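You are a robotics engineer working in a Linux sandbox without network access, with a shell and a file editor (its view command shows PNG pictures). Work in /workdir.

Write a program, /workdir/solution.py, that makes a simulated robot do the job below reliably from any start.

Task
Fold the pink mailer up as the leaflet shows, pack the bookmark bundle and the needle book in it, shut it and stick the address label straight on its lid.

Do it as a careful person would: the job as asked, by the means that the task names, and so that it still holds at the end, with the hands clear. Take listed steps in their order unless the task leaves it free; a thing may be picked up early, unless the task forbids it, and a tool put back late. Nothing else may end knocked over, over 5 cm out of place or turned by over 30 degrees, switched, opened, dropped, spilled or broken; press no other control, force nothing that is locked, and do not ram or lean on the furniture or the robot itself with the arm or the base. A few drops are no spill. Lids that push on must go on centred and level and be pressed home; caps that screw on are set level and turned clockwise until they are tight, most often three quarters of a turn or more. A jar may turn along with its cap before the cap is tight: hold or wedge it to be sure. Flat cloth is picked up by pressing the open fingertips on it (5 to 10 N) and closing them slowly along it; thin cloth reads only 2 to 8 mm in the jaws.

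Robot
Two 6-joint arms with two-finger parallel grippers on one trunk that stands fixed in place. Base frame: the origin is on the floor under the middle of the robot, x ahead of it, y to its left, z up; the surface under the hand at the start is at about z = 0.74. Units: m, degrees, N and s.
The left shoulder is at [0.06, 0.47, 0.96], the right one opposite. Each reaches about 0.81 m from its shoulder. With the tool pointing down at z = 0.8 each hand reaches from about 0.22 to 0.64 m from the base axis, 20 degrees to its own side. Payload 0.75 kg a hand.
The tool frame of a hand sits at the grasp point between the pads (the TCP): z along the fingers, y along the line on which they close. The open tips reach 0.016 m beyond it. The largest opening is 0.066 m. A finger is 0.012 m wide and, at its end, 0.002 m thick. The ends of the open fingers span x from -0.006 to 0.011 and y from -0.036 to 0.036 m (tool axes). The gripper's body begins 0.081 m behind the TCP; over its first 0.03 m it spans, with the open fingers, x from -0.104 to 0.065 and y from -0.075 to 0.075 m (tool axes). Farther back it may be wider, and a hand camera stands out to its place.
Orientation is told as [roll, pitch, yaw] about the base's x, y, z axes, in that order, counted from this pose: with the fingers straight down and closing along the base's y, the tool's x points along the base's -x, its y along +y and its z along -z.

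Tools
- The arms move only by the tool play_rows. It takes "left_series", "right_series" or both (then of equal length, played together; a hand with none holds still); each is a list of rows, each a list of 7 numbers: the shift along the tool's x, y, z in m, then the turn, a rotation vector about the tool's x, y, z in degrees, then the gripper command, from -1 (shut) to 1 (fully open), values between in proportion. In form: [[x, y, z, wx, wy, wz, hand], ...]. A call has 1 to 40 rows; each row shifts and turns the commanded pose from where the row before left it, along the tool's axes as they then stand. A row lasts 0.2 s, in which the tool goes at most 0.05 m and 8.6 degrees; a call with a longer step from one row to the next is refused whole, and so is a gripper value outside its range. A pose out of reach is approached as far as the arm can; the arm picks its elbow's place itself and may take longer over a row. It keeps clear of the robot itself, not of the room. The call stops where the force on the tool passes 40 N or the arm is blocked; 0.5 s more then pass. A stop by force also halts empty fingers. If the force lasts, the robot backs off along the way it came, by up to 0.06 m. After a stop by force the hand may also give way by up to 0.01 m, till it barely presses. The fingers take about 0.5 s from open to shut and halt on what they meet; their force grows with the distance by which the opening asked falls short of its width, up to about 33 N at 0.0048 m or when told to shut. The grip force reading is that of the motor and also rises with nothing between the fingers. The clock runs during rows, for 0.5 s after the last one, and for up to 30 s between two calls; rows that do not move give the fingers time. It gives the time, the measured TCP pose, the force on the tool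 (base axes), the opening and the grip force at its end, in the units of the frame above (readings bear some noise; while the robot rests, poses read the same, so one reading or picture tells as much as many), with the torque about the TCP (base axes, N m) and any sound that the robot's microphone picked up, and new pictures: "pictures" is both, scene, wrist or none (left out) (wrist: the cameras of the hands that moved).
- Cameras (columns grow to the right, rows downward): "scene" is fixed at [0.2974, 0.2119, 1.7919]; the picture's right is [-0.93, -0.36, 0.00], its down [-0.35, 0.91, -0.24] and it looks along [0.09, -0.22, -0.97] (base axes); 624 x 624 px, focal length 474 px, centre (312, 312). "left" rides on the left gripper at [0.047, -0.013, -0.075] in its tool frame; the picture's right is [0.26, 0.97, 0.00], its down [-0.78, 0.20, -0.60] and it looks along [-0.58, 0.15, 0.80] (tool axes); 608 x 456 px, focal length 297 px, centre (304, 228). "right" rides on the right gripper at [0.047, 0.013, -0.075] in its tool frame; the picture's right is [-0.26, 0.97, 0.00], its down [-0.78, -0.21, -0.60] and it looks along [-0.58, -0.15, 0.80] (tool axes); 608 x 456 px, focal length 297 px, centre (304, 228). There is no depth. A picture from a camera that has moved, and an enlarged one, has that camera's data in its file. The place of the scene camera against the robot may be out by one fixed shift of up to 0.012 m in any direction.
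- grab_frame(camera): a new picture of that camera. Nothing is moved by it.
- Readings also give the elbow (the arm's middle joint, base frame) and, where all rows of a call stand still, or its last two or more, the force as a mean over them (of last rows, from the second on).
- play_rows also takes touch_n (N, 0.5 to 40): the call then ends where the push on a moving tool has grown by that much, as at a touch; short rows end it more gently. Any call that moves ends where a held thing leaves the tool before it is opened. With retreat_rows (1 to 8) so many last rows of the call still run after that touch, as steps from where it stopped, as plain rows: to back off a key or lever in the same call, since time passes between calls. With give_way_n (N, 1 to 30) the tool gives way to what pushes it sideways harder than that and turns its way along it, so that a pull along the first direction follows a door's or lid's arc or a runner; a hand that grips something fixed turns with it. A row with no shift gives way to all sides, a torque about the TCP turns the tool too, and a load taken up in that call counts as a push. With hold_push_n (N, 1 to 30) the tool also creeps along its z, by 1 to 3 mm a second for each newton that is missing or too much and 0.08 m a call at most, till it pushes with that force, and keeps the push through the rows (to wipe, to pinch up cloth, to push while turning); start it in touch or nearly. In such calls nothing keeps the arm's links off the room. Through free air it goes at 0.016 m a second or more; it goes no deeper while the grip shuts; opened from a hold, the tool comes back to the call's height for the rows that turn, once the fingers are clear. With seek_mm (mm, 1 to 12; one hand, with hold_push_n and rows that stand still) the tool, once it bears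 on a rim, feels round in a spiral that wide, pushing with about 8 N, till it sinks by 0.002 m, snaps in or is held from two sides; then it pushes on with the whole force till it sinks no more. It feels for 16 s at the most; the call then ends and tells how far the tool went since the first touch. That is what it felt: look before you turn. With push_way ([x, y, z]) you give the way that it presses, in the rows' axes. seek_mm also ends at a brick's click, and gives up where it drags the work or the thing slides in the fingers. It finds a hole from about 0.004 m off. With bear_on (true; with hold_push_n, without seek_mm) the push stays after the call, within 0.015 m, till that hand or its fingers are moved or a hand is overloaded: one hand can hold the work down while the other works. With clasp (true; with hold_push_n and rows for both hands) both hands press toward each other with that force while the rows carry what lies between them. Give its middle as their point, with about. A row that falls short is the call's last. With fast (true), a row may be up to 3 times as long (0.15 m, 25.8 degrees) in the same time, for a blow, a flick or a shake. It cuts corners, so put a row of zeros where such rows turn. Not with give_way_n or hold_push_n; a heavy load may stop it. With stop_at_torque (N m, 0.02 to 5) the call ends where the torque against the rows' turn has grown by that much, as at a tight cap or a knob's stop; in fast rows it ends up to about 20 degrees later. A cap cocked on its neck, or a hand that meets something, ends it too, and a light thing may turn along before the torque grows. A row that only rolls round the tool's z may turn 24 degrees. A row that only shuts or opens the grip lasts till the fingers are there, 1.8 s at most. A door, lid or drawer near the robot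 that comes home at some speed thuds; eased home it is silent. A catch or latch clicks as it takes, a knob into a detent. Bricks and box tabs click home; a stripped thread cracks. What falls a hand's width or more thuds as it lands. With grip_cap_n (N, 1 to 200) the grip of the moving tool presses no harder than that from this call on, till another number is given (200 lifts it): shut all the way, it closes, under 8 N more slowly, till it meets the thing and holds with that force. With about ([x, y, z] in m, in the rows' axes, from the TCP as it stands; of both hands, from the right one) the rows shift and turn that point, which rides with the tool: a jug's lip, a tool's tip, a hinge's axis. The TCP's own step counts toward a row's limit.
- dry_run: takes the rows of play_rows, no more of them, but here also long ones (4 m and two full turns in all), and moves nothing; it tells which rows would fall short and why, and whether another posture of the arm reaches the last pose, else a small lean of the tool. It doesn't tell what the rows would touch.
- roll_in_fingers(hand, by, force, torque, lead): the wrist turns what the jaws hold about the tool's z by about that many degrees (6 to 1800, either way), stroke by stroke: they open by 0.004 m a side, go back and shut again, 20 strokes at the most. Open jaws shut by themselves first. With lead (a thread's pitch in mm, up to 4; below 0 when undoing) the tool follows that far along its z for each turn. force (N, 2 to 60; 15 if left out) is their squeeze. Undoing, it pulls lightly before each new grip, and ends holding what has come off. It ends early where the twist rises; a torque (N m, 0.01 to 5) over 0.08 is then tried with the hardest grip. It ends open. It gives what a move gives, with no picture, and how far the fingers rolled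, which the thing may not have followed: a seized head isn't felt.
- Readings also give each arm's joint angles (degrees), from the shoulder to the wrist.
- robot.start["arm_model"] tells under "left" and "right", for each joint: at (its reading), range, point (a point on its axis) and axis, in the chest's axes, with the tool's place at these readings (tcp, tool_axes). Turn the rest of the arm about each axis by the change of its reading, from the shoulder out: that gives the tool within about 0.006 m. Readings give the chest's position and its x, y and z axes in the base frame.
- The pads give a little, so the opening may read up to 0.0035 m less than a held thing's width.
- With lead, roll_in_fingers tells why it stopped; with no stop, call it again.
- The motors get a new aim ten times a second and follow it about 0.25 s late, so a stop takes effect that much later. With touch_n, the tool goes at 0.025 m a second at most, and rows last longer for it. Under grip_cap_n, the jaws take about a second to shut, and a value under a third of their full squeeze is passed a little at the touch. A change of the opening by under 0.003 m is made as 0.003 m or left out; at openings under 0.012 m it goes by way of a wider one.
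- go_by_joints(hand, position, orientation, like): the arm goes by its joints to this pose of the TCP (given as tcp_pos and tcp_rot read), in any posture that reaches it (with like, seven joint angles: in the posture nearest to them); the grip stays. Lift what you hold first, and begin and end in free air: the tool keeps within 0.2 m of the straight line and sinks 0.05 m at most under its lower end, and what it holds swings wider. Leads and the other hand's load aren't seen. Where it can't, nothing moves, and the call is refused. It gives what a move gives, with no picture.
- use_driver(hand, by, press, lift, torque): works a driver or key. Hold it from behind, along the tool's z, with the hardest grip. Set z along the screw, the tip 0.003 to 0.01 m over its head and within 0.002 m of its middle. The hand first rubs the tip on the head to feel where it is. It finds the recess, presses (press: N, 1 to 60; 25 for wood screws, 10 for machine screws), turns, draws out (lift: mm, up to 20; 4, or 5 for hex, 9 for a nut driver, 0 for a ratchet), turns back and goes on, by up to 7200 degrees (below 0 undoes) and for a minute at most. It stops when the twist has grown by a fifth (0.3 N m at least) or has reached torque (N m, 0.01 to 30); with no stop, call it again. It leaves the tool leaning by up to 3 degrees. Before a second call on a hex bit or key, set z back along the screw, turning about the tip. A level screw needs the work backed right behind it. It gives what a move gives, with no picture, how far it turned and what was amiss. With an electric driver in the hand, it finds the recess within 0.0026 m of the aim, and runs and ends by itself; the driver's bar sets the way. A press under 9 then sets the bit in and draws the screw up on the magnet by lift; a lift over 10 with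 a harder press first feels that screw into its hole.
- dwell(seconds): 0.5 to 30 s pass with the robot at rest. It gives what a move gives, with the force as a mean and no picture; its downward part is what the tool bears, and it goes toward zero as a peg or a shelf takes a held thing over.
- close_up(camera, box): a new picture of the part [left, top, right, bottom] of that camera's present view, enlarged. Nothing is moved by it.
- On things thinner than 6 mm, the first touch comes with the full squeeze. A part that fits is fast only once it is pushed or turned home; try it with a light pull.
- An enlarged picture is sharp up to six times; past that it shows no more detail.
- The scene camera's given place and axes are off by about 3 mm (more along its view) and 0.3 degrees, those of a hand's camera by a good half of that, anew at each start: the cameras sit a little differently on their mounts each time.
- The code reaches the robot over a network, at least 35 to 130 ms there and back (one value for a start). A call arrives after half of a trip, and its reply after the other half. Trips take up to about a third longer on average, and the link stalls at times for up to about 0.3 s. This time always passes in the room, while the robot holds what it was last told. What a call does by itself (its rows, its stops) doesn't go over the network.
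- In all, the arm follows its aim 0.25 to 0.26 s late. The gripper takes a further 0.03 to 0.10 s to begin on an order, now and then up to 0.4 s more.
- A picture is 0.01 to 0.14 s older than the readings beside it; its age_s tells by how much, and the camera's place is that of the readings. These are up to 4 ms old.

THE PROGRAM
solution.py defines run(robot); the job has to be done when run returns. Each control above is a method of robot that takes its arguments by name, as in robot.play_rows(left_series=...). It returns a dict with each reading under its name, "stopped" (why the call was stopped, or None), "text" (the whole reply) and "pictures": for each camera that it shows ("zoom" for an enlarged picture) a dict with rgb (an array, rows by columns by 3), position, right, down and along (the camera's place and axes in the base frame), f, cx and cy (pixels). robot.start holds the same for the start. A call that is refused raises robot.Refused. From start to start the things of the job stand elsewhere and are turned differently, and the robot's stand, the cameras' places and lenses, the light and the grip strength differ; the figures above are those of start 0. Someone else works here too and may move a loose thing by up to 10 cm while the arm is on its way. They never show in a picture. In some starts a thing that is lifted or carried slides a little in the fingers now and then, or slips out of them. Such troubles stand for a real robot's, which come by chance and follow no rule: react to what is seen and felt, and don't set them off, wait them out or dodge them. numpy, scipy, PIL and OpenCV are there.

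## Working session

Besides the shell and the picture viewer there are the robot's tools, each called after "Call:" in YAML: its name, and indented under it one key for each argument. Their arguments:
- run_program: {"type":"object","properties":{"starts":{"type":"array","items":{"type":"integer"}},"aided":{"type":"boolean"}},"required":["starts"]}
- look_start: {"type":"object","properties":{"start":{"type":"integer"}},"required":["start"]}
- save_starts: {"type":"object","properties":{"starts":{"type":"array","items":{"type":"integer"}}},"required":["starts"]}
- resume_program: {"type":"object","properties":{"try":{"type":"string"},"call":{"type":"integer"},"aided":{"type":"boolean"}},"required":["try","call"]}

Start 0 reads:
time_s: 0.0
left_tcp_pos: [0.3572, 0.2162, 1.0533]
left_tcp_rot: [0.5, 0.7, -0.1]
left_contact_force: [-0.4, -0.5, -0.9]
left_ft_torque: [0.0, -0.01, -0.01]
left_opening: 0.0659
left_gripper_force: 0.1
left_joint angles: [40.5, 6.6, 0.0, 83.0, 0.1, 91.2, 40.3]
left_elbow: [0.131, 0.409, 1.251]
right_tcp_pos: [0.2763, -0.0828, 1.0744]
right_tcp_rot: [-0.8, 0.4, 0.2]
right_contact_force: [-0.1, -0.3, 0.2]
right_ft_torque: [-0.03, 0.01, -0.02]
right_opening: 0.0659
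right_gripper_force: 0.2
right_joint angles: [60.8, 18.2, 0.0, 62.6, 0.0, 100.1, 60.5]
right_elbow: [0.133, -0.3389, 1.2259]
chest position: [-0.0002, 0.0001, 0.9601]
chest axes: [[1.0, 0.0, 0.0], [0.0, 1.0, 0.0], [0.0, 0.0, 1.0]]
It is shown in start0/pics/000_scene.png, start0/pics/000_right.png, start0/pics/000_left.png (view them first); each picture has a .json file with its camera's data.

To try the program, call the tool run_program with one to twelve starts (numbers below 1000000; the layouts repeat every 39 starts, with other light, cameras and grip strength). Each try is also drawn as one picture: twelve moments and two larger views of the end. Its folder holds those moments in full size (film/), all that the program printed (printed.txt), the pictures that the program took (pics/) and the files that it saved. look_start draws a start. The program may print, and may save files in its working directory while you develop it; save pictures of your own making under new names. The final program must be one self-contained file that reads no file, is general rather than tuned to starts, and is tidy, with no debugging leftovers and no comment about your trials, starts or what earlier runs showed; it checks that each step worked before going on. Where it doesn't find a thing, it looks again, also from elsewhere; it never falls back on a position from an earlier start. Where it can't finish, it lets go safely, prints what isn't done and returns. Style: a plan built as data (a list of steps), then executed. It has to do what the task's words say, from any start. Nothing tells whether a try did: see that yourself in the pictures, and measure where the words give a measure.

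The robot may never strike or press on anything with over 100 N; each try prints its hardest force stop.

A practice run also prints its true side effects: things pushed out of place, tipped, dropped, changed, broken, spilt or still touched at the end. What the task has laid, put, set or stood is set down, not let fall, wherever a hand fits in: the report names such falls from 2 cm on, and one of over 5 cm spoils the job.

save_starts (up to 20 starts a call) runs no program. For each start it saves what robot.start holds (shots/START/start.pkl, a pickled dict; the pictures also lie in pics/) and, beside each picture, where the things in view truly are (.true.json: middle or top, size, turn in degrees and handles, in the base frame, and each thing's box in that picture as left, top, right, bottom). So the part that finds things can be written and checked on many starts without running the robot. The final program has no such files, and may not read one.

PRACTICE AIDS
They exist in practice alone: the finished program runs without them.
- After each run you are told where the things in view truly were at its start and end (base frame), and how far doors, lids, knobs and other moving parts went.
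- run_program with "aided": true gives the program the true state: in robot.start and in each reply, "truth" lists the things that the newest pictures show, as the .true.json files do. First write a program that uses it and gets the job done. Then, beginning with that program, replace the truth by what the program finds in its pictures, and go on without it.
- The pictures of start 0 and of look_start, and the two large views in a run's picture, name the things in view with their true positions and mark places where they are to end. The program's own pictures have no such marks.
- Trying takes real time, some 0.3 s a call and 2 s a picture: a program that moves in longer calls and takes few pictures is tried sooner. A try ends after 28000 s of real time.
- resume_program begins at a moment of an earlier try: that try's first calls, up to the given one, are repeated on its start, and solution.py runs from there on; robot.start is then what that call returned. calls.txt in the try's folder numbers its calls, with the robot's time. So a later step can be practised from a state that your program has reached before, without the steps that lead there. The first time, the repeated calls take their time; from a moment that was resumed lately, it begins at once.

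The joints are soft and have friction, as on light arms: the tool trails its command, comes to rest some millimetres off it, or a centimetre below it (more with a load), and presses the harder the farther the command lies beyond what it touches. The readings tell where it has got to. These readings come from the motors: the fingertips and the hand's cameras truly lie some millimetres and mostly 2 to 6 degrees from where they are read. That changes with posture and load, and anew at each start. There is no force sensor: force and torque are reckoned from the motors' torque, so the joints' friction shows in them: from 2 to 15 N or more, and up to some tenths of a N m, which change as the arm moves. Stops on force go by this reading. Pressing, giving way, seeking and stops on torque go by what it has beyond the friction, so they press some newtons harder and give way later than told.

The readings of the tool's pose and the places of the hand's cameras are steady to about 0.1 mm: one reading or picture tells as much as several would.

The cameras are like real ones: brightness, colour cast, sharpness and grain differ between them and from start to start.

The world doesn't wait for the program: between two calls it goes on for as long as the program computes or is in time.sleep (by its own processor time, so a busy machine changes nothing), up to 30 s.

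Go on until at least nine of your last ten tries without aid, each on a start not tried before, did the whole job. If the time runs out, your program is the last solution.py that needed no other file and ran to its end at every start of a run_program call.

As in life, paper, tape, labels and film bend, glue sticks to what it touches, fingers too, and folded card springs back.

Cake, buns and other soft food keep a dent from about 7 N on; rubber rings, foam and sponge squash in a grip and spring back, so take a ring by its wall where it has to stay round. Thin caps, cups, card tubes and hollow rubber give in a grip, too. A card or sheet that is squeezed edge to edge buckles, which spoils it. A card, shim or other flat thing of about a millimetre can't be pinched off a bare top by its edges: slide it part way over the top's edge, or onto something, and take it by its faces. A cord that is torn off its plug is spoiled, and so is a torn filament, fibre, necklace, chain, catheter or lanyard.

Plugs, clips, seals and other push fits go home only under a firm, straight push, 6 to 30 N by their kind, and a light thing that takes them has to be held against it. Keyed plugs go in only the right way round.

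```bash
cd /workdir; ls -laR . | head -50; nproc; free -g; python3 -V; cat start0/pics/*.json
```

```text
.:
total 16
drwxr-xr-x  4 agent agent 4096 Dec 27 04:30 .
drwxr-xr-x 22 root  root  4096 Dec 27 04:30 ..
drwxr-xr-x  2 agent agent 4096 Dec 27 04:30 pics
drwxr-xr-x  3 agent agent 4096 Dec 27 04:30 start0

./pics:
total 8
drwxr-xr-x 2 agent agent 4096 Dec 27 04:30 .
drwxr-xr-x 4 agent agent 4096 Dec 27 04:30 ..

./start0:
total 12
drwxr-xr-x 3 agent agent 4096 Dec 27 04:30 .
drwxr-xr-x 4 agent agent 4096 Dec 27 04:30 ..
drwxr-xr-x 2 agent agent 4096 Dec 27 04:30 pics

./start0/pics:
total 1460
drwxr-xr-x 2 agent agent   4096 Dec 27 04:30 .
drwxr-xr-x 3 agent agent   4096 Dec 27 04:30 ..
-rw-r--r-- 1 agent agent    196 Jan  1  1970 000_left.json
-rw-r--r-- 1 agent agent 424560 Jan  1  1970 000_left.png
-rw-r--r-- 1 agent agent    201 Jan  1  1970 000_right.json
-rw-r--r-- 1 agent agent 427580 Jan  1  1970 000_right.png
-rw-r--r-- 1 agent agent    198 Jan  1  1970 000_scene.json
-rw-r--r-- 1 agent agent 615532 Jan  1  1970 000_scene.png
2
               total        used        free      shared  buff/cache   available
Mem:               3           0           3           0           0           3
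Swap:              0           0           0
Python 3.13.15
{"position": [0.3106, 0.2035, 1.1284], "right": [-0.2537, 0.9672, 0.0122], "down": [0.783, 0.198, 0.5897], "along": [0.5679, 0.1592, -0.8075], "f": 296.8, "cx": 304.0, "cy": 228.0, "age_s": 0.029}{"position": [0.2293, -0.0698, 1.1496], "right": [0.2521, 0.9676, -0.0149], "down": [0.7808, -0.1943, 0.5938], "along": [0.5716, -0.1613, -0.8045], "f": 296.8, "cx": 304.0, "cy": 228.0, "age_s": 0.019}{"position": [0.2974, 0.2119, 1.7919], "right": [-0.9333, -0.359, 0.0], "down": [-0.3488, 0.9067, -0.2369], "along": [0.0851, -0.2211, -0.9715], "f": 473.9, "cx": 312.0, "cy": 312.0, "age_s": 0.026}
```

View /workdir/start0/pics/000_scene.png

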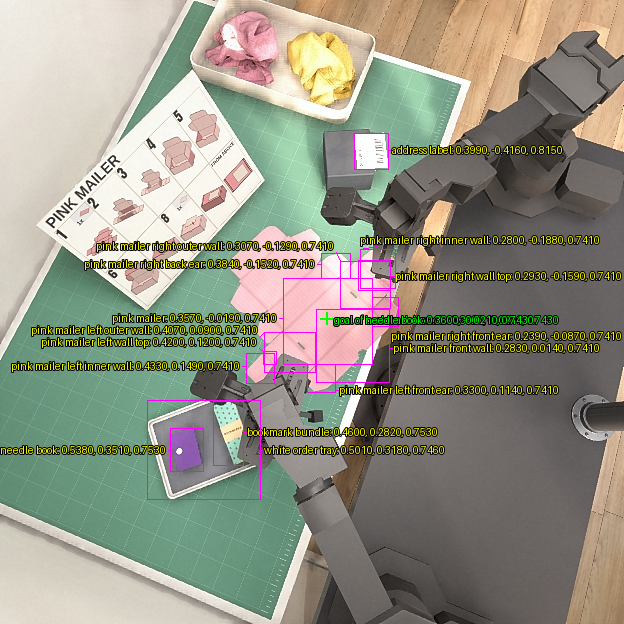

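View /workdir/start0/pics/000_right.png

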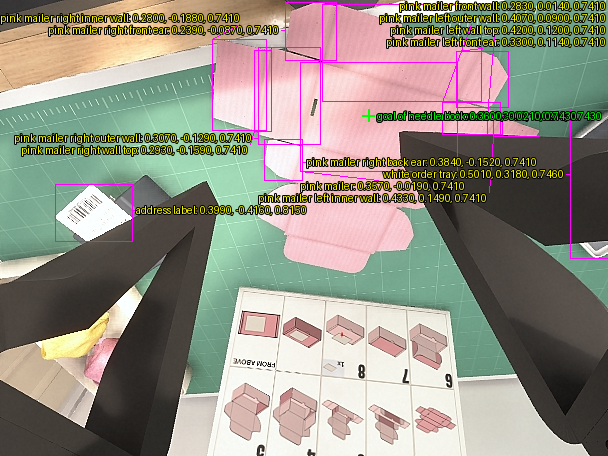

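View /workdir/start0/pics/000_left.png

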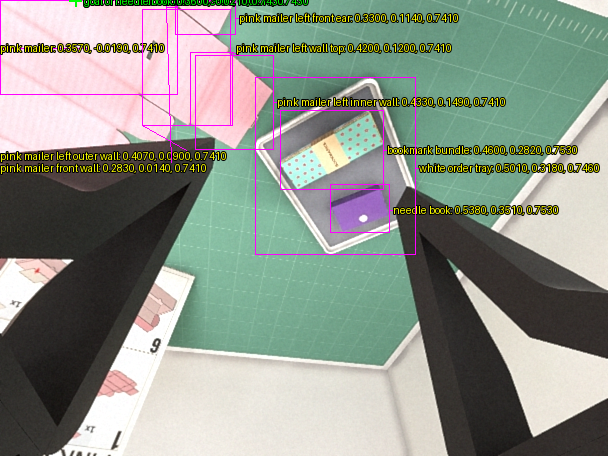

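Call:
save_starts:
  starts: [0,1,2,3,4,5,6,7,8,9,10,11,12,13,14,15,16,17,18,19]

```text
shots/0: start.pkl, pics/000_scene.true.json, pics/000_right.true.json, pics/000_left.true.json
shots/1: start.pkl, pics/000_scene.true.json, pics/000_right.true.json, pics/000_left.true.json
shots/2: start.pkl, pics/000_scene.true.json, pics/000_right.true.json, pics/000_left.true.json
shots/3: start.pkl, pics/000_scene.true.json, pics/000_right.true.json, pics/000_left.true.json
shots/4: start.pkl, pics/000_scene.true.json, pics/000_right.true.json, pics/000_left.true.json
shots/5: start.pkl, pics/000_scene.true.json, pics/000_right.true.json, pics/000_left.true.json
shots/6: start.pkl, pics/000_scene.true.json, pics/000_right.true.json, pics/000_left.true.json
shots/7: start.pkl, pics/000_scene.true.json, pics/000_right.true.json, pics/000_left.true.json
shots/8: start.pkl, pics/000_scene.true.json, pics/000_right.true.json, pics/000_left.true.json
shots/9: start.pkl, pics/000_scene.true.json, pics/000_right.true.json, pics/000_left.true.json
shots/10: start.pkl, pics/000_scene.true.json, pics/000_right.true.json, pics/000_left.true.json
shots/11: start.pkl, pics/000_scene.true.json, pics/000_right.true.json, pics/000_left.true.json
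shots/12: start.pkl, pics/000_scene.true.json, pics/000_right.true.json, pics/000_left.true.json
shots/13: start.pkl, pics/000_scene.true.json, pics/000_right.true.json, pics/000_left.true.json
shots/14: start.pkl, pics/000_scene.true.json, pics/000_right.true.json, pics/000_left.true.json
shots/15: start.pkl, pics/000_scene.true.json, pics/000_right.true.json, pics/000_left.true.json
shots/16: start.pkl, pics/000_scene.true.json, pics/000_right.true.json, pics/000_left.true.json
shots/17: start.pkl, pics/000_scene.true.json, pics/000_right.true.json, pics/000_left.true.json
shots/18: start.pkl, pics/000_scene.true.json, pics/000_right.true.json, pics/000_left.true.json
shots/19: start.pkl, pics/000_scene.true.json, pics/000_right.true.json, pics/000_left.true.json
```

Call:
save_starts:
  starts: [20,21,22,23,24,25,26,27,28,29,30,31,32,33,34,35,36,37,38]

```text
shots/20: start.pkl, pics/000_scene.true.json, pics/000_right.true.json, pics/000_left.true.json
shots/21: start.pkl, pics/000_scene.true.json, pics/000_right.true.json, pics/000_left.true.json
shots/22: start.pkl, pics/000_scene.true.json, pics/000_right.true.json, pics/000_left.true.json
shots/23: start.pkl, pics/000_scene.true.json, pics/000_right.true.json, pics/000_left.true.json
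shots/24: start.pkl, pics/000_scene.true.json, pics/000_right.true.json, pics/000_left.true.json
shots/25: start.pkl, pics/000_scene.true.json, pics/000_right.true.json, pics/000_left.true.json
shots/26: start.pkl, pics/000_scene.true.json, pics/000_right.true.json, pics/000_left.true.json
shots/27: start.pkl, pics/000_scene.true.json, pics/000_right.true.json, pics/000_left.true.json
shots/28: start.pkl, pics/000_scene.true.json, pics/000_right.true.json, pics/000_left.true.json
shots/29: start.pkl, pics/000_scene.true.json, pics/000_right.true.json, pics/000_left.true.json
shots/30: start.pkl, pics/000_scene.true.json, pics/000_right.true.json, pics/000_left.true.json
shots/31: start.pkl, pics/000_scene.true.json, pics/000_right.true.json, pics/000_left.true.json
shots/32: start.pkl, pics/000_scene.true.json, pics/000_right.true.json, pics/000_left.true.json
shots/33: start.pkl, pics/000_scene.true.json, pics/000_right.true.json, pics/000_left.true.json
shots/34: start.pkl, pics/000_scene.true.json, pics/000_right.true.json, pics/000_left.true.json
shots/35: start.pkl, pics/000_scene.true.json, pics/000_right.true.json, pics/000_left.true.json
shots/36: start.pkl, pics/000_scene.true.json, pics/000_right.true.json, pics/000_left.true.json
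shots/37: start.pkl, pics/000_scene.true.json, pics/000_right.true.json, pics/000_left.true.json
shots/38: start.pkl, pics/000_scene.true.json, pics/000_right.true.json, pics/000_left.true.json
```

```bash
cd /workdir; ls -la shots/0 shots/0/pics; cat shots/0/pics/000_scene.true.json; echo; python3 -c "
import pickle
s=pickle.load(open('shots/0/start.pkl','rb'))
for k,v in s.items():
    if k=='pictures':
        for c,p in v.items(): print(c,{a:(b if a!='rgb' else b.shape) for a,b in p.items()})
    else: print(k,':',v)
"; pip list 2>/dev/null
```

```text
shots/0:
total 2784
drwxr-xr-x  3 agent agent    4096 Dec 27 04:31 .
drwxr-xr-x 41 agent agent    4096 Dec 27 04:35 ..
drwxr-xr-x  2 agent agent    4096 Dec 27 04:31 pics
-rw-r--r--  1 agent agent 2836266 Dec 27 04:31 start.pkl

shots/0/pics:
total 1452
drwxr-xr-x 2 agent agent   4096 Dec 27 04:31 .
drwxr-xr-x 3 agent agent   4096 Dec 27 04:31 ..
-rw-r--r-- 1 agent agent    196 Jan  1  1970 000_left.json
-rw-r--r-- 1 agent agent 430604 Jan  1  1970 000_left.png
-rw-r--r-- 1 agent agent   3181 Jan  1  1970 000_left.true.json
-rw-r--r-- 1 agent agent    201 Jan  1  1970 000_right.json
-rw-r--r-- 1 agent agent 414215 Jan  1  1970 000_right.png
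-rw-r--r-- 1 agent agent   3303 Jan  1  1970 000_right.true.json
-rw-r--r-- 1 agent agent    198 Jan  1  1970 000_scene.json
-rw-r--r-- 1 agent agent 599819 Jan  1  1970 000_scene.png
-rw-r--r-- 1 agent agent   3372 Jan  1  1970 000_scene.true.json
{"time_s": 0.0, "things": [{"name": "pink mailer", "centre": [0.357, -0.019, 0.741], "size": [0.181, 0.103, 0.003], "yaw": -114.0, "tilt": 0, "foot_top_z": [0.74, 0.743], "box": [283, 278, 372, 364]}, {"name": "bookmark bundle", "centre": [0.46, 0.282, 0.753], "size": [0.132, 0.046, 0.016], "yaw": 134.0, "tilt": 0, "foot_top_z": [0.745, 0.761], "box": [213, 401, 243, 465]}, {"name": "pink mailer inside", "top": [0.36, -0.021, 0.743], "size": [0.137, 0.076], "yaw": -114.0}, {"name": "needle book", "centre": [0.538, 0.351, 0.753], "size": [0.076, 0.052, 0.016], "yaw": 128.0, "tilt": 0, "foot_top_z": [0.745, 0.761], "box": [170, 428, 203, 471]}, {"name": "address label", "centre": [0.399, -0.416, 0.815], "size": [0.09, 0.07, 0.0], "yaw": -65.0, "tilt": 0, "foot_top_z": [0.815, 0.816], "box": [354, 133, 388, 169]}, {"name": "pink mailer left inner wall", "centre": [0.433, 0.149, 0.741], "handles": [[0.442, 0.169, 0.741]], "moves": "turns", "axis": [0.91, -0.41, 0.0], "pivot": [0.421, 0.123, 0.741], "now": -0.0, "shut_open": [90.0, 0.0], "box": [246, 353, 274, 383]}, {"name": "pink mailer left front ear", "centre": [0.33, 0.114, 0.741], "handles": [[0.34, 0.128, 0.741]], "moves": "turns", "axis": [0.91, -0.41, 0.0], "pivot": [0.318, 0.094, 0.741], "now": -0.0, "shut_open": [90.0, 0.0], "box": [307, 364, 335, 392]}, {"name": "pink mailer left wall top", "centre": [0.42, 0.12, 0.741], "moves": "turns", "axis": [0.91, -0.41, 0.0], "pivot": [0.419, 0.117, 0.741], "now": -0.0, "shut_open": [90.0, 0.0], "box": [263, 351, 276, 364]}, {"name":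 "pink mailer right front ear", "centre": [0.239, -0.087, 0.741], "handles": [[0.235, -0.104, 0.741]], "moves": "turns", "axis": [-0.91, 0.41, 0.0], "pivot": [0.246, -0.065, 0.741], "now": -0.0, "shut_open": [90.0, 0.0], "box": [372, 297, 398, 326]}, {"name": "pink mailer right outer wall", "centre": [0.307, -0.129, 0.741], "moves": "turns", "axis": [-0.91, 0.41, 0.0], "pivot": [0.319, -0.102, 0.741], "now": -0.0, "shut_open": [90.0, 0.0], "box": [340, 261, 390, 308]}, {"name": "pink mailer left outer wall", "centre": [0.407, 0.09, 0.741], "moves": "turns", "axis": [0.91, -0.41, 0.0], "pivot": [0.394, 0.063, 0.741], "now": -0.0, "shut_open": [90.0, 0.0], "box": [264, 332, 315, 372]}, {"name": "pink mailer right wall top", "centre": [0.293, -0.159, 0.741], "moves": "turns", "axis": [-0.91, 0.41, 0.0], "pivot": [0.295, -0.156, 0.741], "now": -0.0, "shut_open": [90.0, 0.0], "box": [358, 260, 390, 290]}, {"name": "pink mailer right inner wall", "centre": [0.28, -0.188, 0.741], "handles": [[0.271, -0.208, 0.741]], "moves": "turns", "axis": [-0.91, 0.41, 0.0], "pivot": [0.292, -0.162, 0.741], "now": 0.0, "shut_open": [90.0, 0.0], "box": [360, 249, 395, 288]}, {"name": "pink mailer front wall", "centre": [0.283, 0.014, 0.741], "moves": "turns", "axis": [0.41, 0.91, 0.0], "pivot": [0.31, 0.002, 0.741], "now": 0.0, "shut_open": [90.0, 0.0], "box": [316, 309, 389, 382]}, {"name": "pink mailer right back ear", "centre": [0.384, -0.152, 0.741], "handles": [[0.373, -0.166, 0.741]], "moves": "turns", "axis": [-0.91, 0.41, 0.0], "pivot": [0.395, -0.133, 0.741], "now": 0.0, "shut_open": [90.0, 0.0], "box": [321, 253, 350, 278]}, {"name": "white order tray", "centre": [0.501, 0.318, 0.746], "size": [0.17, 0.23, 0.013], "yaw": 132.0, "tilt": 0, "foot_top_z": [0.74, 0.753], "box": [147, 400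, 260, 499]}]}
stopped : None
text : time_s: 0.0
left_tcp_pos: [0.3572, 0.2162, 1.0533]
left_tcp_rot: [0.5, 0.7, -0.1]
left_contact_force: [-0.4, -0.5, -0.9]
left_ft_torque: [0.0, -0.01, -0.01]
left_opening: 0.0659
left_gripper_force: 0.1
left_joint angles: [40.5, 6.6, 0.0, 83.0, 0.1, 91.2, 40.3]
left_elbow: [0.131, 0.409, 1.251]
right_tcp_pos: [0.2763, -0.0828, 1.0744]
right_tcp_rot: [-0.8, 0.4, 0.2]
right_contact_force: [-0.1, -0.3, 0.2]
right_ft_torque: [-0.03, 0.01, -0.02]
right_opening: 0.0659
right_gripper_force: 0.2
right_joint angles: [60.8, 18.2, 0.0, 62.6, 0.0, 100.1, 60.5]
right_elbow: [0.133, -0.3389, 1.2259]
chest position: [-0.0002, 0.0001, 0.9601]
chest axes: [[1.0, 0.0, 0.0], [0.0, 1.0, 0.0], [0.0, 0.0, 1.0]]
time_s : 0.0
left_tcp_pos : [0.3572, 0.2162, 1.0533]
left_tcp_rot : [0.5, 0.7, -0.1]
left_contact_force : [-0.4, -0.5, -0.9]
left_ft_torque : [0.0, -0.01, -0.01]
left_opening : 0.0659
left_gripper_force : 0.1
left_joint angles : [40.5, 6.6, 0.0, 83.0, 0.1, 91.2, 40.3]
left_elbow : [0.131, 0.409, 1.251]
right_tcp_pos : [0.2763, -0.0828, 1.0744]
right_tcp_rot : [-0.8, 0.4, 0.2]
right_contact_force : [-0.1, -0.3, 0.2]
right_ft_torque : [-0.03, 0.01, -0.02]
right_opening : 0.0659
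right_gripper_force : 0.2
right_joint angles : [60.8, 18.2, 0.0, 62.6, 0.0, 100.1, 60.5]
right_elbow : [0.133, -0.3389, 1.2259]
chest position : [-0.0002, 0.0001, 0.9601]
chest axes : [[1.0, 0.0, 0.0], [0.0, 1.0, 0.0], [0.0, 0.0, 1.0]]
scene {'position': array([0.2974, 0.2119, 1.7919]), 'right': array([-0.9333, -0.359 ,  0.    ]), 'down': array([-0.3488,  0.9067, -0.2369]), 'along': array([ 0.0851, -0.2211, -0.9715]), 'f': 473.9, 'cx': 312.0, 'cy': 312.0, 'age_s': 0.026, 'rgb': (624, 624, 3)}
right {'position': array([ 0.2293, -0.0698,  1.1496]), 'right': array([ 0.2521,  0.9676, -0.0149]), 'down': array([ 0.7808, -0.1943,  0.5938]), 'along': array([ 0.5716, -0.1613, -0.8045]), 'f': 296.8, 'cx': 304.0, 'cy': 228.0, 'age_s': 0.019, 'rgb': (456, 608, 3)}
left {'position': array([0.3106, 0.2035, 1.1284]), 'right': array([-0.2537,  0.9672,  0.0122]), 'down': array([0.783 , 0.198 , 0.5897]), 'along': array([ 0.5679,  0.1592, -0.8075]), 'f': 296.8, 'cx': 304.0, 'cy': 228.0, 'age_s': 0.029, 'rgb': (456, 608, 3)}
arm_model : {'left': {'at': [40.48, 6.64, 0.0, 83.01, 0.05, 91.24, 40.29], 'range': [[-175.0, 175.0], [-104.0, 70.0], [0.0, 0.0], [2.0, 178.0], [-175.0, 175.0], [-105.0, 126.0], [-175.0, 175.0]], 'point': [[0.06, 0.47, -0.048], [0.06, 0.47, 0.0], [0.06, 0.47, 0.0], [0.1314, 0.4091, 0.2911], [0.2835, 0.2792, 0.2923], [0.3596, 0.2143, 0.2929], [0.3582, 0.2153, 0.1882]], 'axis': [[0.0, 0.0, -1.0], [0.6492, 0.7606, 0.0], [0.0, 0.0, 0.0], [0.6492, 0.7606, 0.0], [-0.7606, 0.6492, -0.0061], [0.6493, 0.7606, -0.0009], [0.0125, -0.0094, 0.9999]], 'slides': [False, False, False, False, False, False, False], 'tcp': [0.3571, 0.2162, 0.0932], 'tool_axes': [[-0.9999, 0.0025, 0.0118], [0.0026, 1.0, 0.0094], [-0.0117, 0.0094, -0.9999]]}, 'right': {'at': [60.79, 18.22, 0.0, 62.62, 0.01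, 100.07, 60.52], 'range': [[-175.0, 175.0], [-104.0, 70.0], [0.0, 0.0], [2.0, 178.0], [-175.0, 175.0], [-105.0, 126.0], [-175.0, 175.0]], 'point': [[0.06, -0.47, -0.0481], [0.06, -0.47, 0.0], [0.06, -0.47, 0.0], [0.1334, -0.3387, 0.2663], [0.2297, -0.1664, 0.2982], [0.2779, -0.0802, 0.3141], [0.2771, -0.0817, 0.2093]], 'axis': [[0.0, 0.0, 1.0], [-0.8729, 0.488, 0.0], [0.0, 0.0, 0.0], [-0.8729, 0.488, 0.0], [0.4817, 0.8617, 0.1592], [-0.8729, 0.4879, 0.0001], [-0.0079, -0.0138, -0.9999]], 'slides': [False, False, False, False, False, False, False], 'tcp': [0.2764, -0.083, 0.1144], 'tool_axes': [[-1.0, -0.004, 0.0071], [-0.0041, 0.9999, -0.0138], [-0.0071, -0.0138, -0.9999]]}}
```

View /workdir/shots/0/pics/000_scene.png

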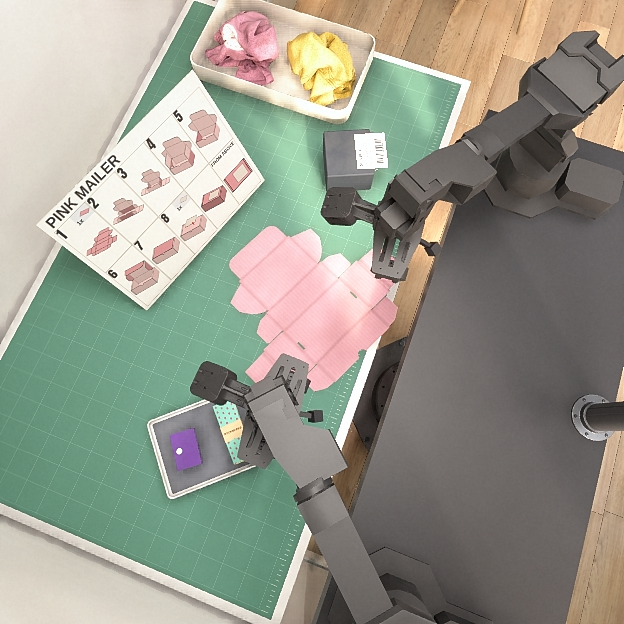

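```bash
cd /workdir; mkdir -p tmp; python3 -c "
from PIL import Image, ImageDraw
for k in range(0,39,9):
    M=Image.new('RGB',(624*3,624*3))
    for i in range(9):
        if k+i>38: break
        im=Image.open(f'shots/{k+i}/pics/000_scene.png'); ImageDraw.Draw(im).text((5,5),str(k+i),fill=(255,0,0),font_size=30)
        M.paste(im,((i%3)*624,(i//3)*624))
    M.save(f'tmp/m{k}.png')
"; python3 -c "
import json
for i in range(39):
    t={}
    for c in ['scene','left','right']:
        for x in json.load(open(f'shots/{i}/pics/000_{c}.true.json'))['things']: t[x['name']]=x
    s=f'{i:2d} '
    for n in ['pink mailer','bookmark bundle','needle book','address label','white order tray']:
        x=t.get(n)
        s+= f\"| {x['centre']} {x['size']} {x['yaw']} \" if x else '| none '
    print(s)
    print('    ',[n for n in t if not n.startswith('pink') and n not in ['bookmark bundle','needle book','address label','white order tray']], t.get('pink mailer inside'))
"
```

```text
 0 | [0.357, -0.019, 0.741] [0.181, 0.103, 0.003] -114.0 | [0.46, 0.282, 0.753] [0.132, 0.046, 0.016] 134.0 | [0.538, 0.351, 0.753] [0.076, 0.052, 0.016] 128.0 | [0.399, -0.416, 0.815] [0.09, 0.07, 0.0] -65.0 | [0.501, 0.318, 0.746] [0.17, 0.23, 0.013] 132.0 
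     [] {'name': 'pink mailer inside', 'top': [0.36, -0.021, 0.743], 'size': [0.137, 0.076], 'yaw': -114.0}
 1 | [0.324, 0.001, 0.741] [0.181, 0.103, 0.003] -99.0 | [0.444, 0.355, 0.753] [0.132, 0.046, 0.016] 40.0 | [0.508, 0.272, 0.753] [0.076, 0.052, 0.016] 34.0 | [0.363, -0.39, 0.815] [0.09, 0.07, 0.0] -95.0 | none 
     ['label feeder'] {'name': 'pink mailer inside', 'top': [0.328, 0.001, 0.743], 'size': [0.137, 0.076], 'yaw': -99.0}
 2 | [0.287, -0.028, 0.741] [0.181, 0.103, 0.003] -96.0 | [0.384, 0.261, 0.753] [0.132, 0.046, 0.016] 139.0 | [0.455, 0.338, 0.753] [0.076, 0.052, 0.016] 133.0 | [0.384, -0.386, 0.815] [0.09, 0.07, 0.0] -76.0 | none 
     [] {'name': 'pink mailer inside', 'top': [0.291, -0.028, 0.743], 'size': [0.137, 0.076], 'yaw': -96.0}
 3 | [0.345, -0.04, 0.741] [0.181, 0.103, 0.003] -106.0 | [0.514, 0.212, 0.753] [0.132, 0.046, 0.016] 163.0 | [0.548, 0.311, 0.753] [0.076, 0.052, 0.016] 157.0 | [0.432, -0.42, 0.815] [0.09, 0.07, 0.0] -82.0 | none 
     [] {'name': 'pink mailer inside', 'top': [0.349, -0.041, 0.743], 'size': [0.137, 0.076], 'yaw': -106.0}
 4 | [0.344, -0.038, 0.741] [0.181, 0.103, 0.003] -114.0 | [0.506, 0.25, 0.753] [0.132, 0.046, 0.016] 177.0 | [0.515, 0.355, 0.753] [0.076, 0.052, 0.016] 171.0 | [0.412, -0.4, 0.815] [0.09, 0.07, 0.0] -98.0 | none 
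     [] {'name': 'pink mailer inside', 'top': [0.347, -0.04, 0.743], 'size': [0.137, 0.076], 'yaw': -114.0}
 5 | [0.324, -0.048, 0.741] [0.181, 0.103, 0.003] -97.0 | [0.48, 0.352, 0.753] [0.132, 0.046, 0.016] 5.0 | [0.486, 0.247, 0.753] [0.076, 0.052, 0.016] -1.0 | [0.393, -0.399, 0.815] [0.09, 0.07, 0.0] -56.0 | [0.483, 0.297, 0.746] [0.17, 0.23, 0.013] 3.0 
     [] {'name': 'pink mailer inside', 'top': [0.328, -0.049, 0.743], 'size': [0.137, 0.076], 'yaw': -97.0}
 6 | [0.338, 0.009, 0.741] [0.181, 0.103, 0.003] -82.0 | [0.361, 0.291, 0.753] [0.132, 0.046, 0.016] -174.0 | [0.353, 0.396, 0.753] [0.076, 0.052, 0.016] -180.0 | [0.356, -0.395, 0.815] [0.09, 0.07, 0.0] -91.0 | [0.357, 0.346, 0.746] [0.17, 0.23, 0.013] -176.0 
     [] {'name': 'pink mailer inside', 'top': [0.342, 0.01, 0.743], 'size': [0.137, 0.076], 'yaw': -82.0}
 7 | [0.341, -0.089, 0.741] [0.181, 0.103, 0.003] -82.0 | [0.414, 0.317, 0.753] [0.132, 0.046, 0.016] 103.0 | [0.517, 0.337, 0.753] [0.076, 0.052, 0.016] 97.0 | [0.412, -0.387, 0.815] [0.09, 0.07, 0.0] -97.0 | none 
     ['label feeder'] {'name': 'pink mailer inside', 'top': [0.345, -0.088, 0.743], 'size': [0.137, 0.076], 'yaw': -82.0}
 8 | [0.382, -0.066, 0.741] [0.181, 0.103, 0.003] -112.0 | [0.411, 0.293, 0.753] [0.132, 0.046, 0.016] 145.0 | [0.475, 0.376, 0.753] [0.076, 0.052, 0.016] 139.0 | [0.44, -0.378, 0.815] [0.09, 0.07, 0.0] -112.0 | none 
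     [] {'name': 'pink mailer inside', 'top': [0.385, -0.067, 0.743], 'size': [0.137, 0.076], 'yaw': -112.0}
 9 | [0.325, -0.047, 0.741] [0.181, 0.103, 0.003] -73.0 | [0.53, 0.314, 0.753] [0.132, 0.046, 0.016] -123.0 | [0.444, 0.375, 0.753] [0.076, 0.052, 0.016] -129.0 | [0.373, -0.362, 0.815] [0.09, 0.07, 0.0] -91.0 | none 
     [] {'name': 'pink mailer inside', 'top': [0.328, -0.046, 0.743], 'size': [0.137, 0.076], 'yaw': -73.0}
10 | [0.313, 0.062, 0.741] [0.181, 0.103, 0.003] -68.0 | [0.458, 0.464, 0.753] [0.132, 0.046, 0.016] 25.0 | [0.499, 0.368, 0.753] [0.076, 0.052, 0.016] 19.0 | [0.365, -0.323, 0.815] [0.09, 0.07, 0.0] -80.0 | [0.479, 0.414, 0.746] [0.17, 0.23, 0.013] 23.0 
     [] {'name': 'pink mailer inside', 'top': [0.316, 0.064, 0.743], 'size': [0.137, 0.076], 'yaw': -68.0}
11 | [0.3, -0.016, 0.741] [0.181, 0.103, 0.003] -98.0 | [0.323, 0.403, 0.753] [0.132, 0.046, 0.016] 0.0 | [0.319, 0.298, 0.753] [0.076, 0.052, 0.016] -6.0 | [0.37, -0.407, 0.815] [0.09, 0.07, 0.0] -89.0 | none 
     [] {'name': 'pink mailer inside', 'top': [0.304, -0.016, 0.743], 'size': [0.137, 0.076], 'yaw': -98.0}
12 | [0.293, -0.063, 0.741] [0.181, 0.103, 0.003] -110.0 | [0.442, 0.339, 0.753] [0.132, 0.046, 0.016] 97.0 | [0.547, 0.348, 0.753] [0.076, 0.052, 0.016] 91.0 | [0.386, -0.423, 0.815] [0.09, 0.07, 0.0] -77.0 | none 
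     [] {'name': 'pink mailer inside', 'top': [0.296, -0.064, 0.743], 'size': [0.137, 0.076], 'yaw': -110.0}
13 | [0.332, -0.012, 0.741] [0.181, 0.103, 0.003] -103.0 | [0.454, 0.358, 0.753] [0.132, 0.046, 0.016] 95.0 | [0.559, 0.365, 0.753] [0.076, 0.052, 0.016] 89.0 | [0.378, -0.301, 0.815] [0.09, 0.07, 0.0] -90.0 | [0.509, 0.362, 0.746] [0.17, 0.23, 0.013] 93.0 
     [] {'name': 'pink mailer inside', 'top': [0.336, -0.013, 0.743], 'size': [0.137, 0.076], 'yaw': -103.0}
14 | [0.363, -0.047, 0.741] [0.181, 0.103, 0.003] -75.0 | [0.365, 0.319, 0.753] [0.132, 0.046, 0.016] 113.0 | [0.463, 0.357, 0.753] [0.076, 0.052, 0.016] 107.0 | [0.379, -0.325, 0.815] [0.09, 0.07, 0.0] -86.0 | [0.416, 0.339, 0.746] [0.17, 0.23, 0.013] 111.0 
     [] {'name': 'pink mailer inside', 'top': [0.366, -0.046, 0.743], 'size': [0.137, 0.076], 'yaw': -75.0}
15 | [0.355, 0.021, 0.741] [0.181, 0.103, 0.003] -85.0 | [0.568, 0.413, 0.753] [0.132, 0.046, 0.016] -8.0 | [0.55, 0.309, 0.753] [0.076, 0.052, 0.016] -14.0 | [0.392, -0.383, 0.815] [0.09, 0.07, 0.0] -79.0 | none 
     [] {'name': 'pink mailer inside', 'top': [0.359, 0.022, 0.743], 'size': [0.137, 0.076], 'yaw': -85.0}
16 | [0.374, -0.001, 0.741] [0.181, 0.103, 0.003] -63.0 | [0.452, 0.29, 0.753] [0.132, 0.046, 0.016] 86.0 | [0.557, 0.279, 0.753] [0.076, 0.052, 0.016] 80.0 | [0.418, -0.375, 0.815] [0.09, 0.07, 0.0] -106.0 | [0.507, 0.284, 0.746] [0.17, 0.23, 0.013] 84.0 
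     [] {'name': 'pink mailer inside', 'top': [0.378, 0.001, 0.743], 'size': [0.137, 0.076], 'yaw': -63.0}
17 | [0.367, 0.027, 0.741] [0.181, 0.103, 0.003] -118.0 | [0.383, 0.322, 0.753] [0.132, 0.046, 0.016] 177.0 | [0.392, 0.427, 0.753] [0.076, 0.052, 0.016] 171.0 | [0.378, -0.294, 0.815] [0.09, 0.07, 0.0] -82.0 | [0.388, 0.377, 0.746] [0.17, 0.23, 0.013] 175.0 
     [] {'name': 'pink mailer inside', 'top': [0.371, 0.025, 0.743], 'size': [0.137, 0.076], 'yaw': -118.0}
18 | [0.384, -0.012, 0.741] [0.181, 0.103, 0.003] -114.0 | [0.578, 0.332, 0.753] [0.132, 0.046, 0.016] -114.0 | [0.484, 0.378, 0.753] [0.076, 0.052, 0.016] -120.0 | [0.388, -0.38, 0.815] [0.09, 0.07, 0.0] -71.0 | [0.529, 0.356, 0.746] [0.17, 0.23, 0.013] -116.0 
     [] {'name': 'pink mailer inside', 'top': [0.388, -0.013, 0.743], 'size': [0.137, 0.076], 'yaw': -114.0}
19 | [0.271, 0.055, 0.741] [0.181, 0.103, 0.003] -99.0 | [0.353, 0.44, 0.753] [0.132, 0.046, 0.016] -6.0 | [0.338, 0.336, 0.753] [0.076, 0.052, 0.016] -12.0 | [0.337, -0.35, 0.815] [0.09, 0.07, 0.0] -98.0 | [0.345, 0.385, 0.746] [0.17, 0.23, 0.013] -8.0 
     [] {'name': 'pink mailer inside', 'top': [0.275, 0.054, 0.743], 'size': [0.137, 0.076], 'yaw': -99.0}
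20 | [0.366, 0.015, 0.741] [0.181, 0.103, 0.003] -72.0 | [0.486, 0.392, 0.753] [0.132, 0.046, 0.016] -174.0 | [0.479, 0.496, 0.753] [0.076, 0.052, 0.016] 180.0 | [0.368, -0.289, 0.815] [0.09, 0.07, 0.0] -74.0 | none 
     [] {'name': 'pink mailer inside', 'top': [0.369, 0.016, 0.743], 'size': [0.137, 0.076], 'yaw': -72.0}
21 | [0.258, -0.022, 0.741] [0.181, 0.103, 0.003] -116.0 | [0.396, 0.274, 0.753] [0.132, 0.046, 0.016] 178.0 | [0.405, 0.379, 0.753] [0.076, 0.052, 0.016] 172.0 | [0.31, -0.371, 0.815] [0.09, 0.07, 0.0] -88.0 | none 
     [] {'name': 'pink mailer inside', 'top': [0.261, -0.023, 0.743], 'size': [0.137, 0.076], 'yaw': -116.0}
22 | [0.256, 0.065, 0.741] [0.181, 0.103, 0.003] -74.0 | [0.362, 0.523, 0.753] [0.132, 0.046, 0.016] -13.0 | [0.334, 0.422, 0.753] [0.076, 0.052, 0.016] -19.0 | [0.336, -0.269, 0.815] [0.09, 0.07, 0.0] -75.0 | none 
     [] {'name': 'pink mailer inside', 'top': [0.26, 0.066, 0.743], 'size': [0.137, 0.076], 'yaw': -74.0}
23 | [0.277, -0.027, 0.741] [0.181, 0.103, 0.003] -113.0 | [0.473, 0.371, 0.753] [0.132, 0.046, 0.016] -16.0 | [0.441, 0.271, 0.753] [0.076, 0.052, 0.016] -22.0 | [0.319, -0.408, 0.815] [0.09, 0.07, 0.0] -83.0 | none 
     [] {'name': 'pink mailer inside', 'top': [0.28, -0.029, 0.743], 'size': [0.137, 0.076], 'yaw': -113.0}
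24 | [0.38, 0.101, 0.741] [0.181, 0.103, 0.003] -79.0 | [0.538, 0.422, 0.753] [0.132, 0.046, 0.016] -84.0 | [0.433, 0.414, 0.753] [0.076, 0.052, 0.016] -90.0 | [0.429, -0.276, 0.815] [0.09, 0.07, 0.0] -107.0 | [0.483, 0.418, 0.746] [0.17, 0.23, 0.013] -86.0 
     [] {'name': 'pink mailer inside', 'top': [0.384, 0.102, 0.743], 'size': [0.137, 0.076], 'yaw': -79.0}
25 | [0.267, 0.012, 0.741] [0.181, 0.103, 0.003] -87.0 | [0.43, 0.295, 0.753] [0.132, 0.046, 0.016] -137.0 | [0.361, 0.375, 0.753] [0.076, 0.052, 0.016] -143.0 | [0.307, -0.376, 0.815] [0.09, 0.07, 0.0] -118.0 | [0.394, 0.337, 0.746] [0.17, 0.23, 0.013] -139.0 
     [] {'name': 'pink mailer inside', 'top': [0.271, 0.012, 0.743], 'size': [0.137, 0.076], 'yaw': -87.0}
26 | [0.316, -0.056, 0.741] [0.181, 0.103, 0.003] -108.0 | [0.484, 0.453, 0.753] [0.132, 0.046, 0.016] 20.0 | [0.518, 0.353, 0.753] [0.076, 0.052, 0.016] 14.0 | [0.366, -0.324, 0.815] [0.09, 0.07, 0.0] -91.0 | none 
     [] {'name': 'pink mailer inside', 'top': [0.32, -0.058, 0.743], 'size': [0.137, 0.076], 'yaw': -108.0}
27 | [0.321, 0.007, 0.741] [0.181, 0.103, 0.003] -106.0 | [0.408, 0.482, 0.753] [0.132, 0.046, 0.016] -5.0 | [0.395, 0.378, 0.753] [0.076, 0.052, 0.016] -11.0 | [0.382, -0.319, 0.815] [0.09, 0.07, 0.0] -66.0 | none 
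     [] {'name': 'pink mailer inside', 'top': [0.324, 0.006, 0.743], 'size': [0.137, 0.076], 'yaw': -106.0}
28 | [0.258, -0.025, 0.741] [0.181, 0.103, 0.003] -109.0 | [0.338, 0.355, 0.753] [0.132, 0.046, 0.016] -163.0 | [0.311, 0.456, 0.753] [0.076, 0.052, 0.016] -169.0 | [0.339, -0.346, 0.815] [0.09, 0.07, 0.0] -101.0 | [0.324, 0.408, 0.746] [0.17, 0.23, 0.013] -165.0 
     [] {'name': 'pink mailer inside', 'top': [0.262, -0.027, 0.743], 'size': [0.137, 0.076], 'yaw': -109.0}
29 | [0.287, 0.121, 0.741] [0.181, 0.103, 0.003] -108.0 | [0.453, 0.372, 0.753] [0.132, 0.046, 0.016] 127.0 | [0.539, 0.432, 0.753] [0.076, 0.052, 0.016] 121.0 | [0.331, -0.293, 0.815] [0.09, 0.07, 0.0] -100.0 | none 
     [] {'name': 'pink mailer inside', 'top': [0.29, 0.12, 0.743], 'size': [0.137, 0.076], 'yaw': -108.0}
30 | [0.319, 0.105, 0.741] [0.181, 0.103, 0.003] -94.0 | [0.498, 0.435, 0.753] [0.132, 0.046, 0.016] -82.0 | [0.394, 0.424, 0.753] [0.076, 0.052, 0.016] -88.0 | [0.345, -0.236, 0.815] [0.09, 0.07, 0.0] -110.0 | none 
     [] {'name': 'pink mailer inside', 'top': [0.323, 0.105, 0.743], 'size': [0.137, 0.076], 'yaw': -94.0}
31 | [0.379, 0.01, 0.741] [0.181, 0.103, 0.003] -90.0 | [0.584, 0.526, 0.753] [0.132, 0.046, 0.016] -32.0 | [0.526, 0.439, 0.753] [0.076, 0.052, 0.016] -38.0 | [0.383, -0.269, 0.815] [0.09, 0.07, 0.0] -84.0 | none 
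     [] {'name': 'pink mailer inside', 'top': [0.383, 0.01, 0.743], 'size': [0.137, 0.076], 'yaw': -90.0}
32 | [0.362, 0.046, 0.741] [0.181, 0.103, 0.003] -95.0 | [0.423, 0.503, 0.753] [0.132, 0.046, 0.016] -20.0 | [0.384, 0.406, 0.753] [0.076, 0.052, 0.016] -26.0 | [0.393, -0.313, 0.815] [0.09, 0.07, 0.0] -56.0 | [0.402, 0.452, 0.746] [0.17, 0.23, 0.013] -22.0 
     [] {'name': 'pink mailer inside', 'top': [0.366, 0.046, 0.743], 'size': [0.137, 0.076], 'yaw': -95.0}
33 | [0.24, 0.045, 0.741] [0.181, 0.103, 0.003] -88.0 | [0.403, 0.38, 0.753] [0.132, 0.046, 0.016] -101.0 | [0.301, 0.404, 0.753] [0.076, 0.052, 0.016] -107.0 | [0.315, -0.334, 0.815] [0.09, 0.07, 0.0] -58.0 | none 
     [] {'name': 'pink mailer inside', 'top': [0.244, 0.045, 0.743], 'size': [0.137, 0.076], 'yaw': -88.0}
34 | [0.318, 0.169, 0.741] [0.181, 0.103, 0.003] -65.0 | [0.437, 0.457, 0.753] [0.132, 0.046, 0.016] -114.0 | [0.343, 0.504, 0.753] [0.076, 0.052, 0.016] -120.0 | [0.359, -0.224, 0.815] [0.09, 0.07, 0.0] -106.0 | [0.388, 0.482, 0.746] [0.17, 0.23, 0.013] -116.0 
     ['label feeder'] {'name': 'pink mailer inside', 'top': [0.321, 0.171, 0.743], 'size': [0.137, 0.076], 'yaw': -65.0}
35 | [0.302, 0.072, 0.741] [0.181, 0.103, 0.003] -119.0 | [0.317, 0.386, 0.753] [0.132, 0.046, 0.016] 142.0 | [0.385, 0.466, 0.753] [0.076, 0.052, 0.016] 136.0 | [0.365, -0.264, 0.815] [0.09, 0.07, 0.0] -77.0 | [0.353, 0.428, 0.746] [0.17, 0.23, 0.013] 140.0 
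     [] {'name': 'pink mailer inside', 'top': [0.305, 0.07, 0.743], 'size': [0.137, 0.076], 'yaw': -119.0}
36 | [0.238, 0.094, 0.741] [0.181, 0.103, 0.003] -64.0 | [0.374, 0.381, 0.753] [0.132, 0.046, 0.016] 86.0 | [0.478, 0.37, 0.753] [0.076, 0.052, 0.016] 80.0 | [0.313, -0.281, 0.815] [0.09, 0.07, 0.0] -83.0 | [0.429, 0.375, 0.746] [0.17, 0.23, 0.013] 84.0 
     ['label feeder'] {'name': 'pink mailer inside', 'top': [0.242, 0.096, 0.743], 'size': [0.137, 0.076], 'yaw': -64.0}
37 | [0.285, -0.029, 0.741] [0.181, 0.103, 0.003] -83.0 | [0.393, 0.352, 0.753] [0.132, 0.046, 0.016] 109.0 | [0.493, 0.383, 0.753] [0.076, 0.052, 0.016] 103.0 | [0.387, -0.335, 0.815] [0.09, 0.07, 0.0] -108.0 | none 
     [] {'name': 'pink mailer inside', 'top': [0.289, -0.029, 0.743], 'size': [0.137, 0.076], 'yaw': -83.0}
38 | [0.347, 0.043, 0.741] [0.181, 0.103, 0.003] -109.0 | [0.467, 0.479, 0.753] [0.132, 0.046, 0.016] -46.0 | [0.389, 0.409, 0.753] [0.076, 0.052, 0.016] -52.0 | [0.4, -0.295, 0.815] [0.09, 0.07, 0.0] -89.0 | [0.426, 0.443, 0.746] [0.17, 0.23, 0.013] -48.0 
     [] {'name': 'pink mailer inside', 'top': [0.351, 0.042, 0.743], 'size': [0.137, 0.076], 'yaw': -109.0}
```

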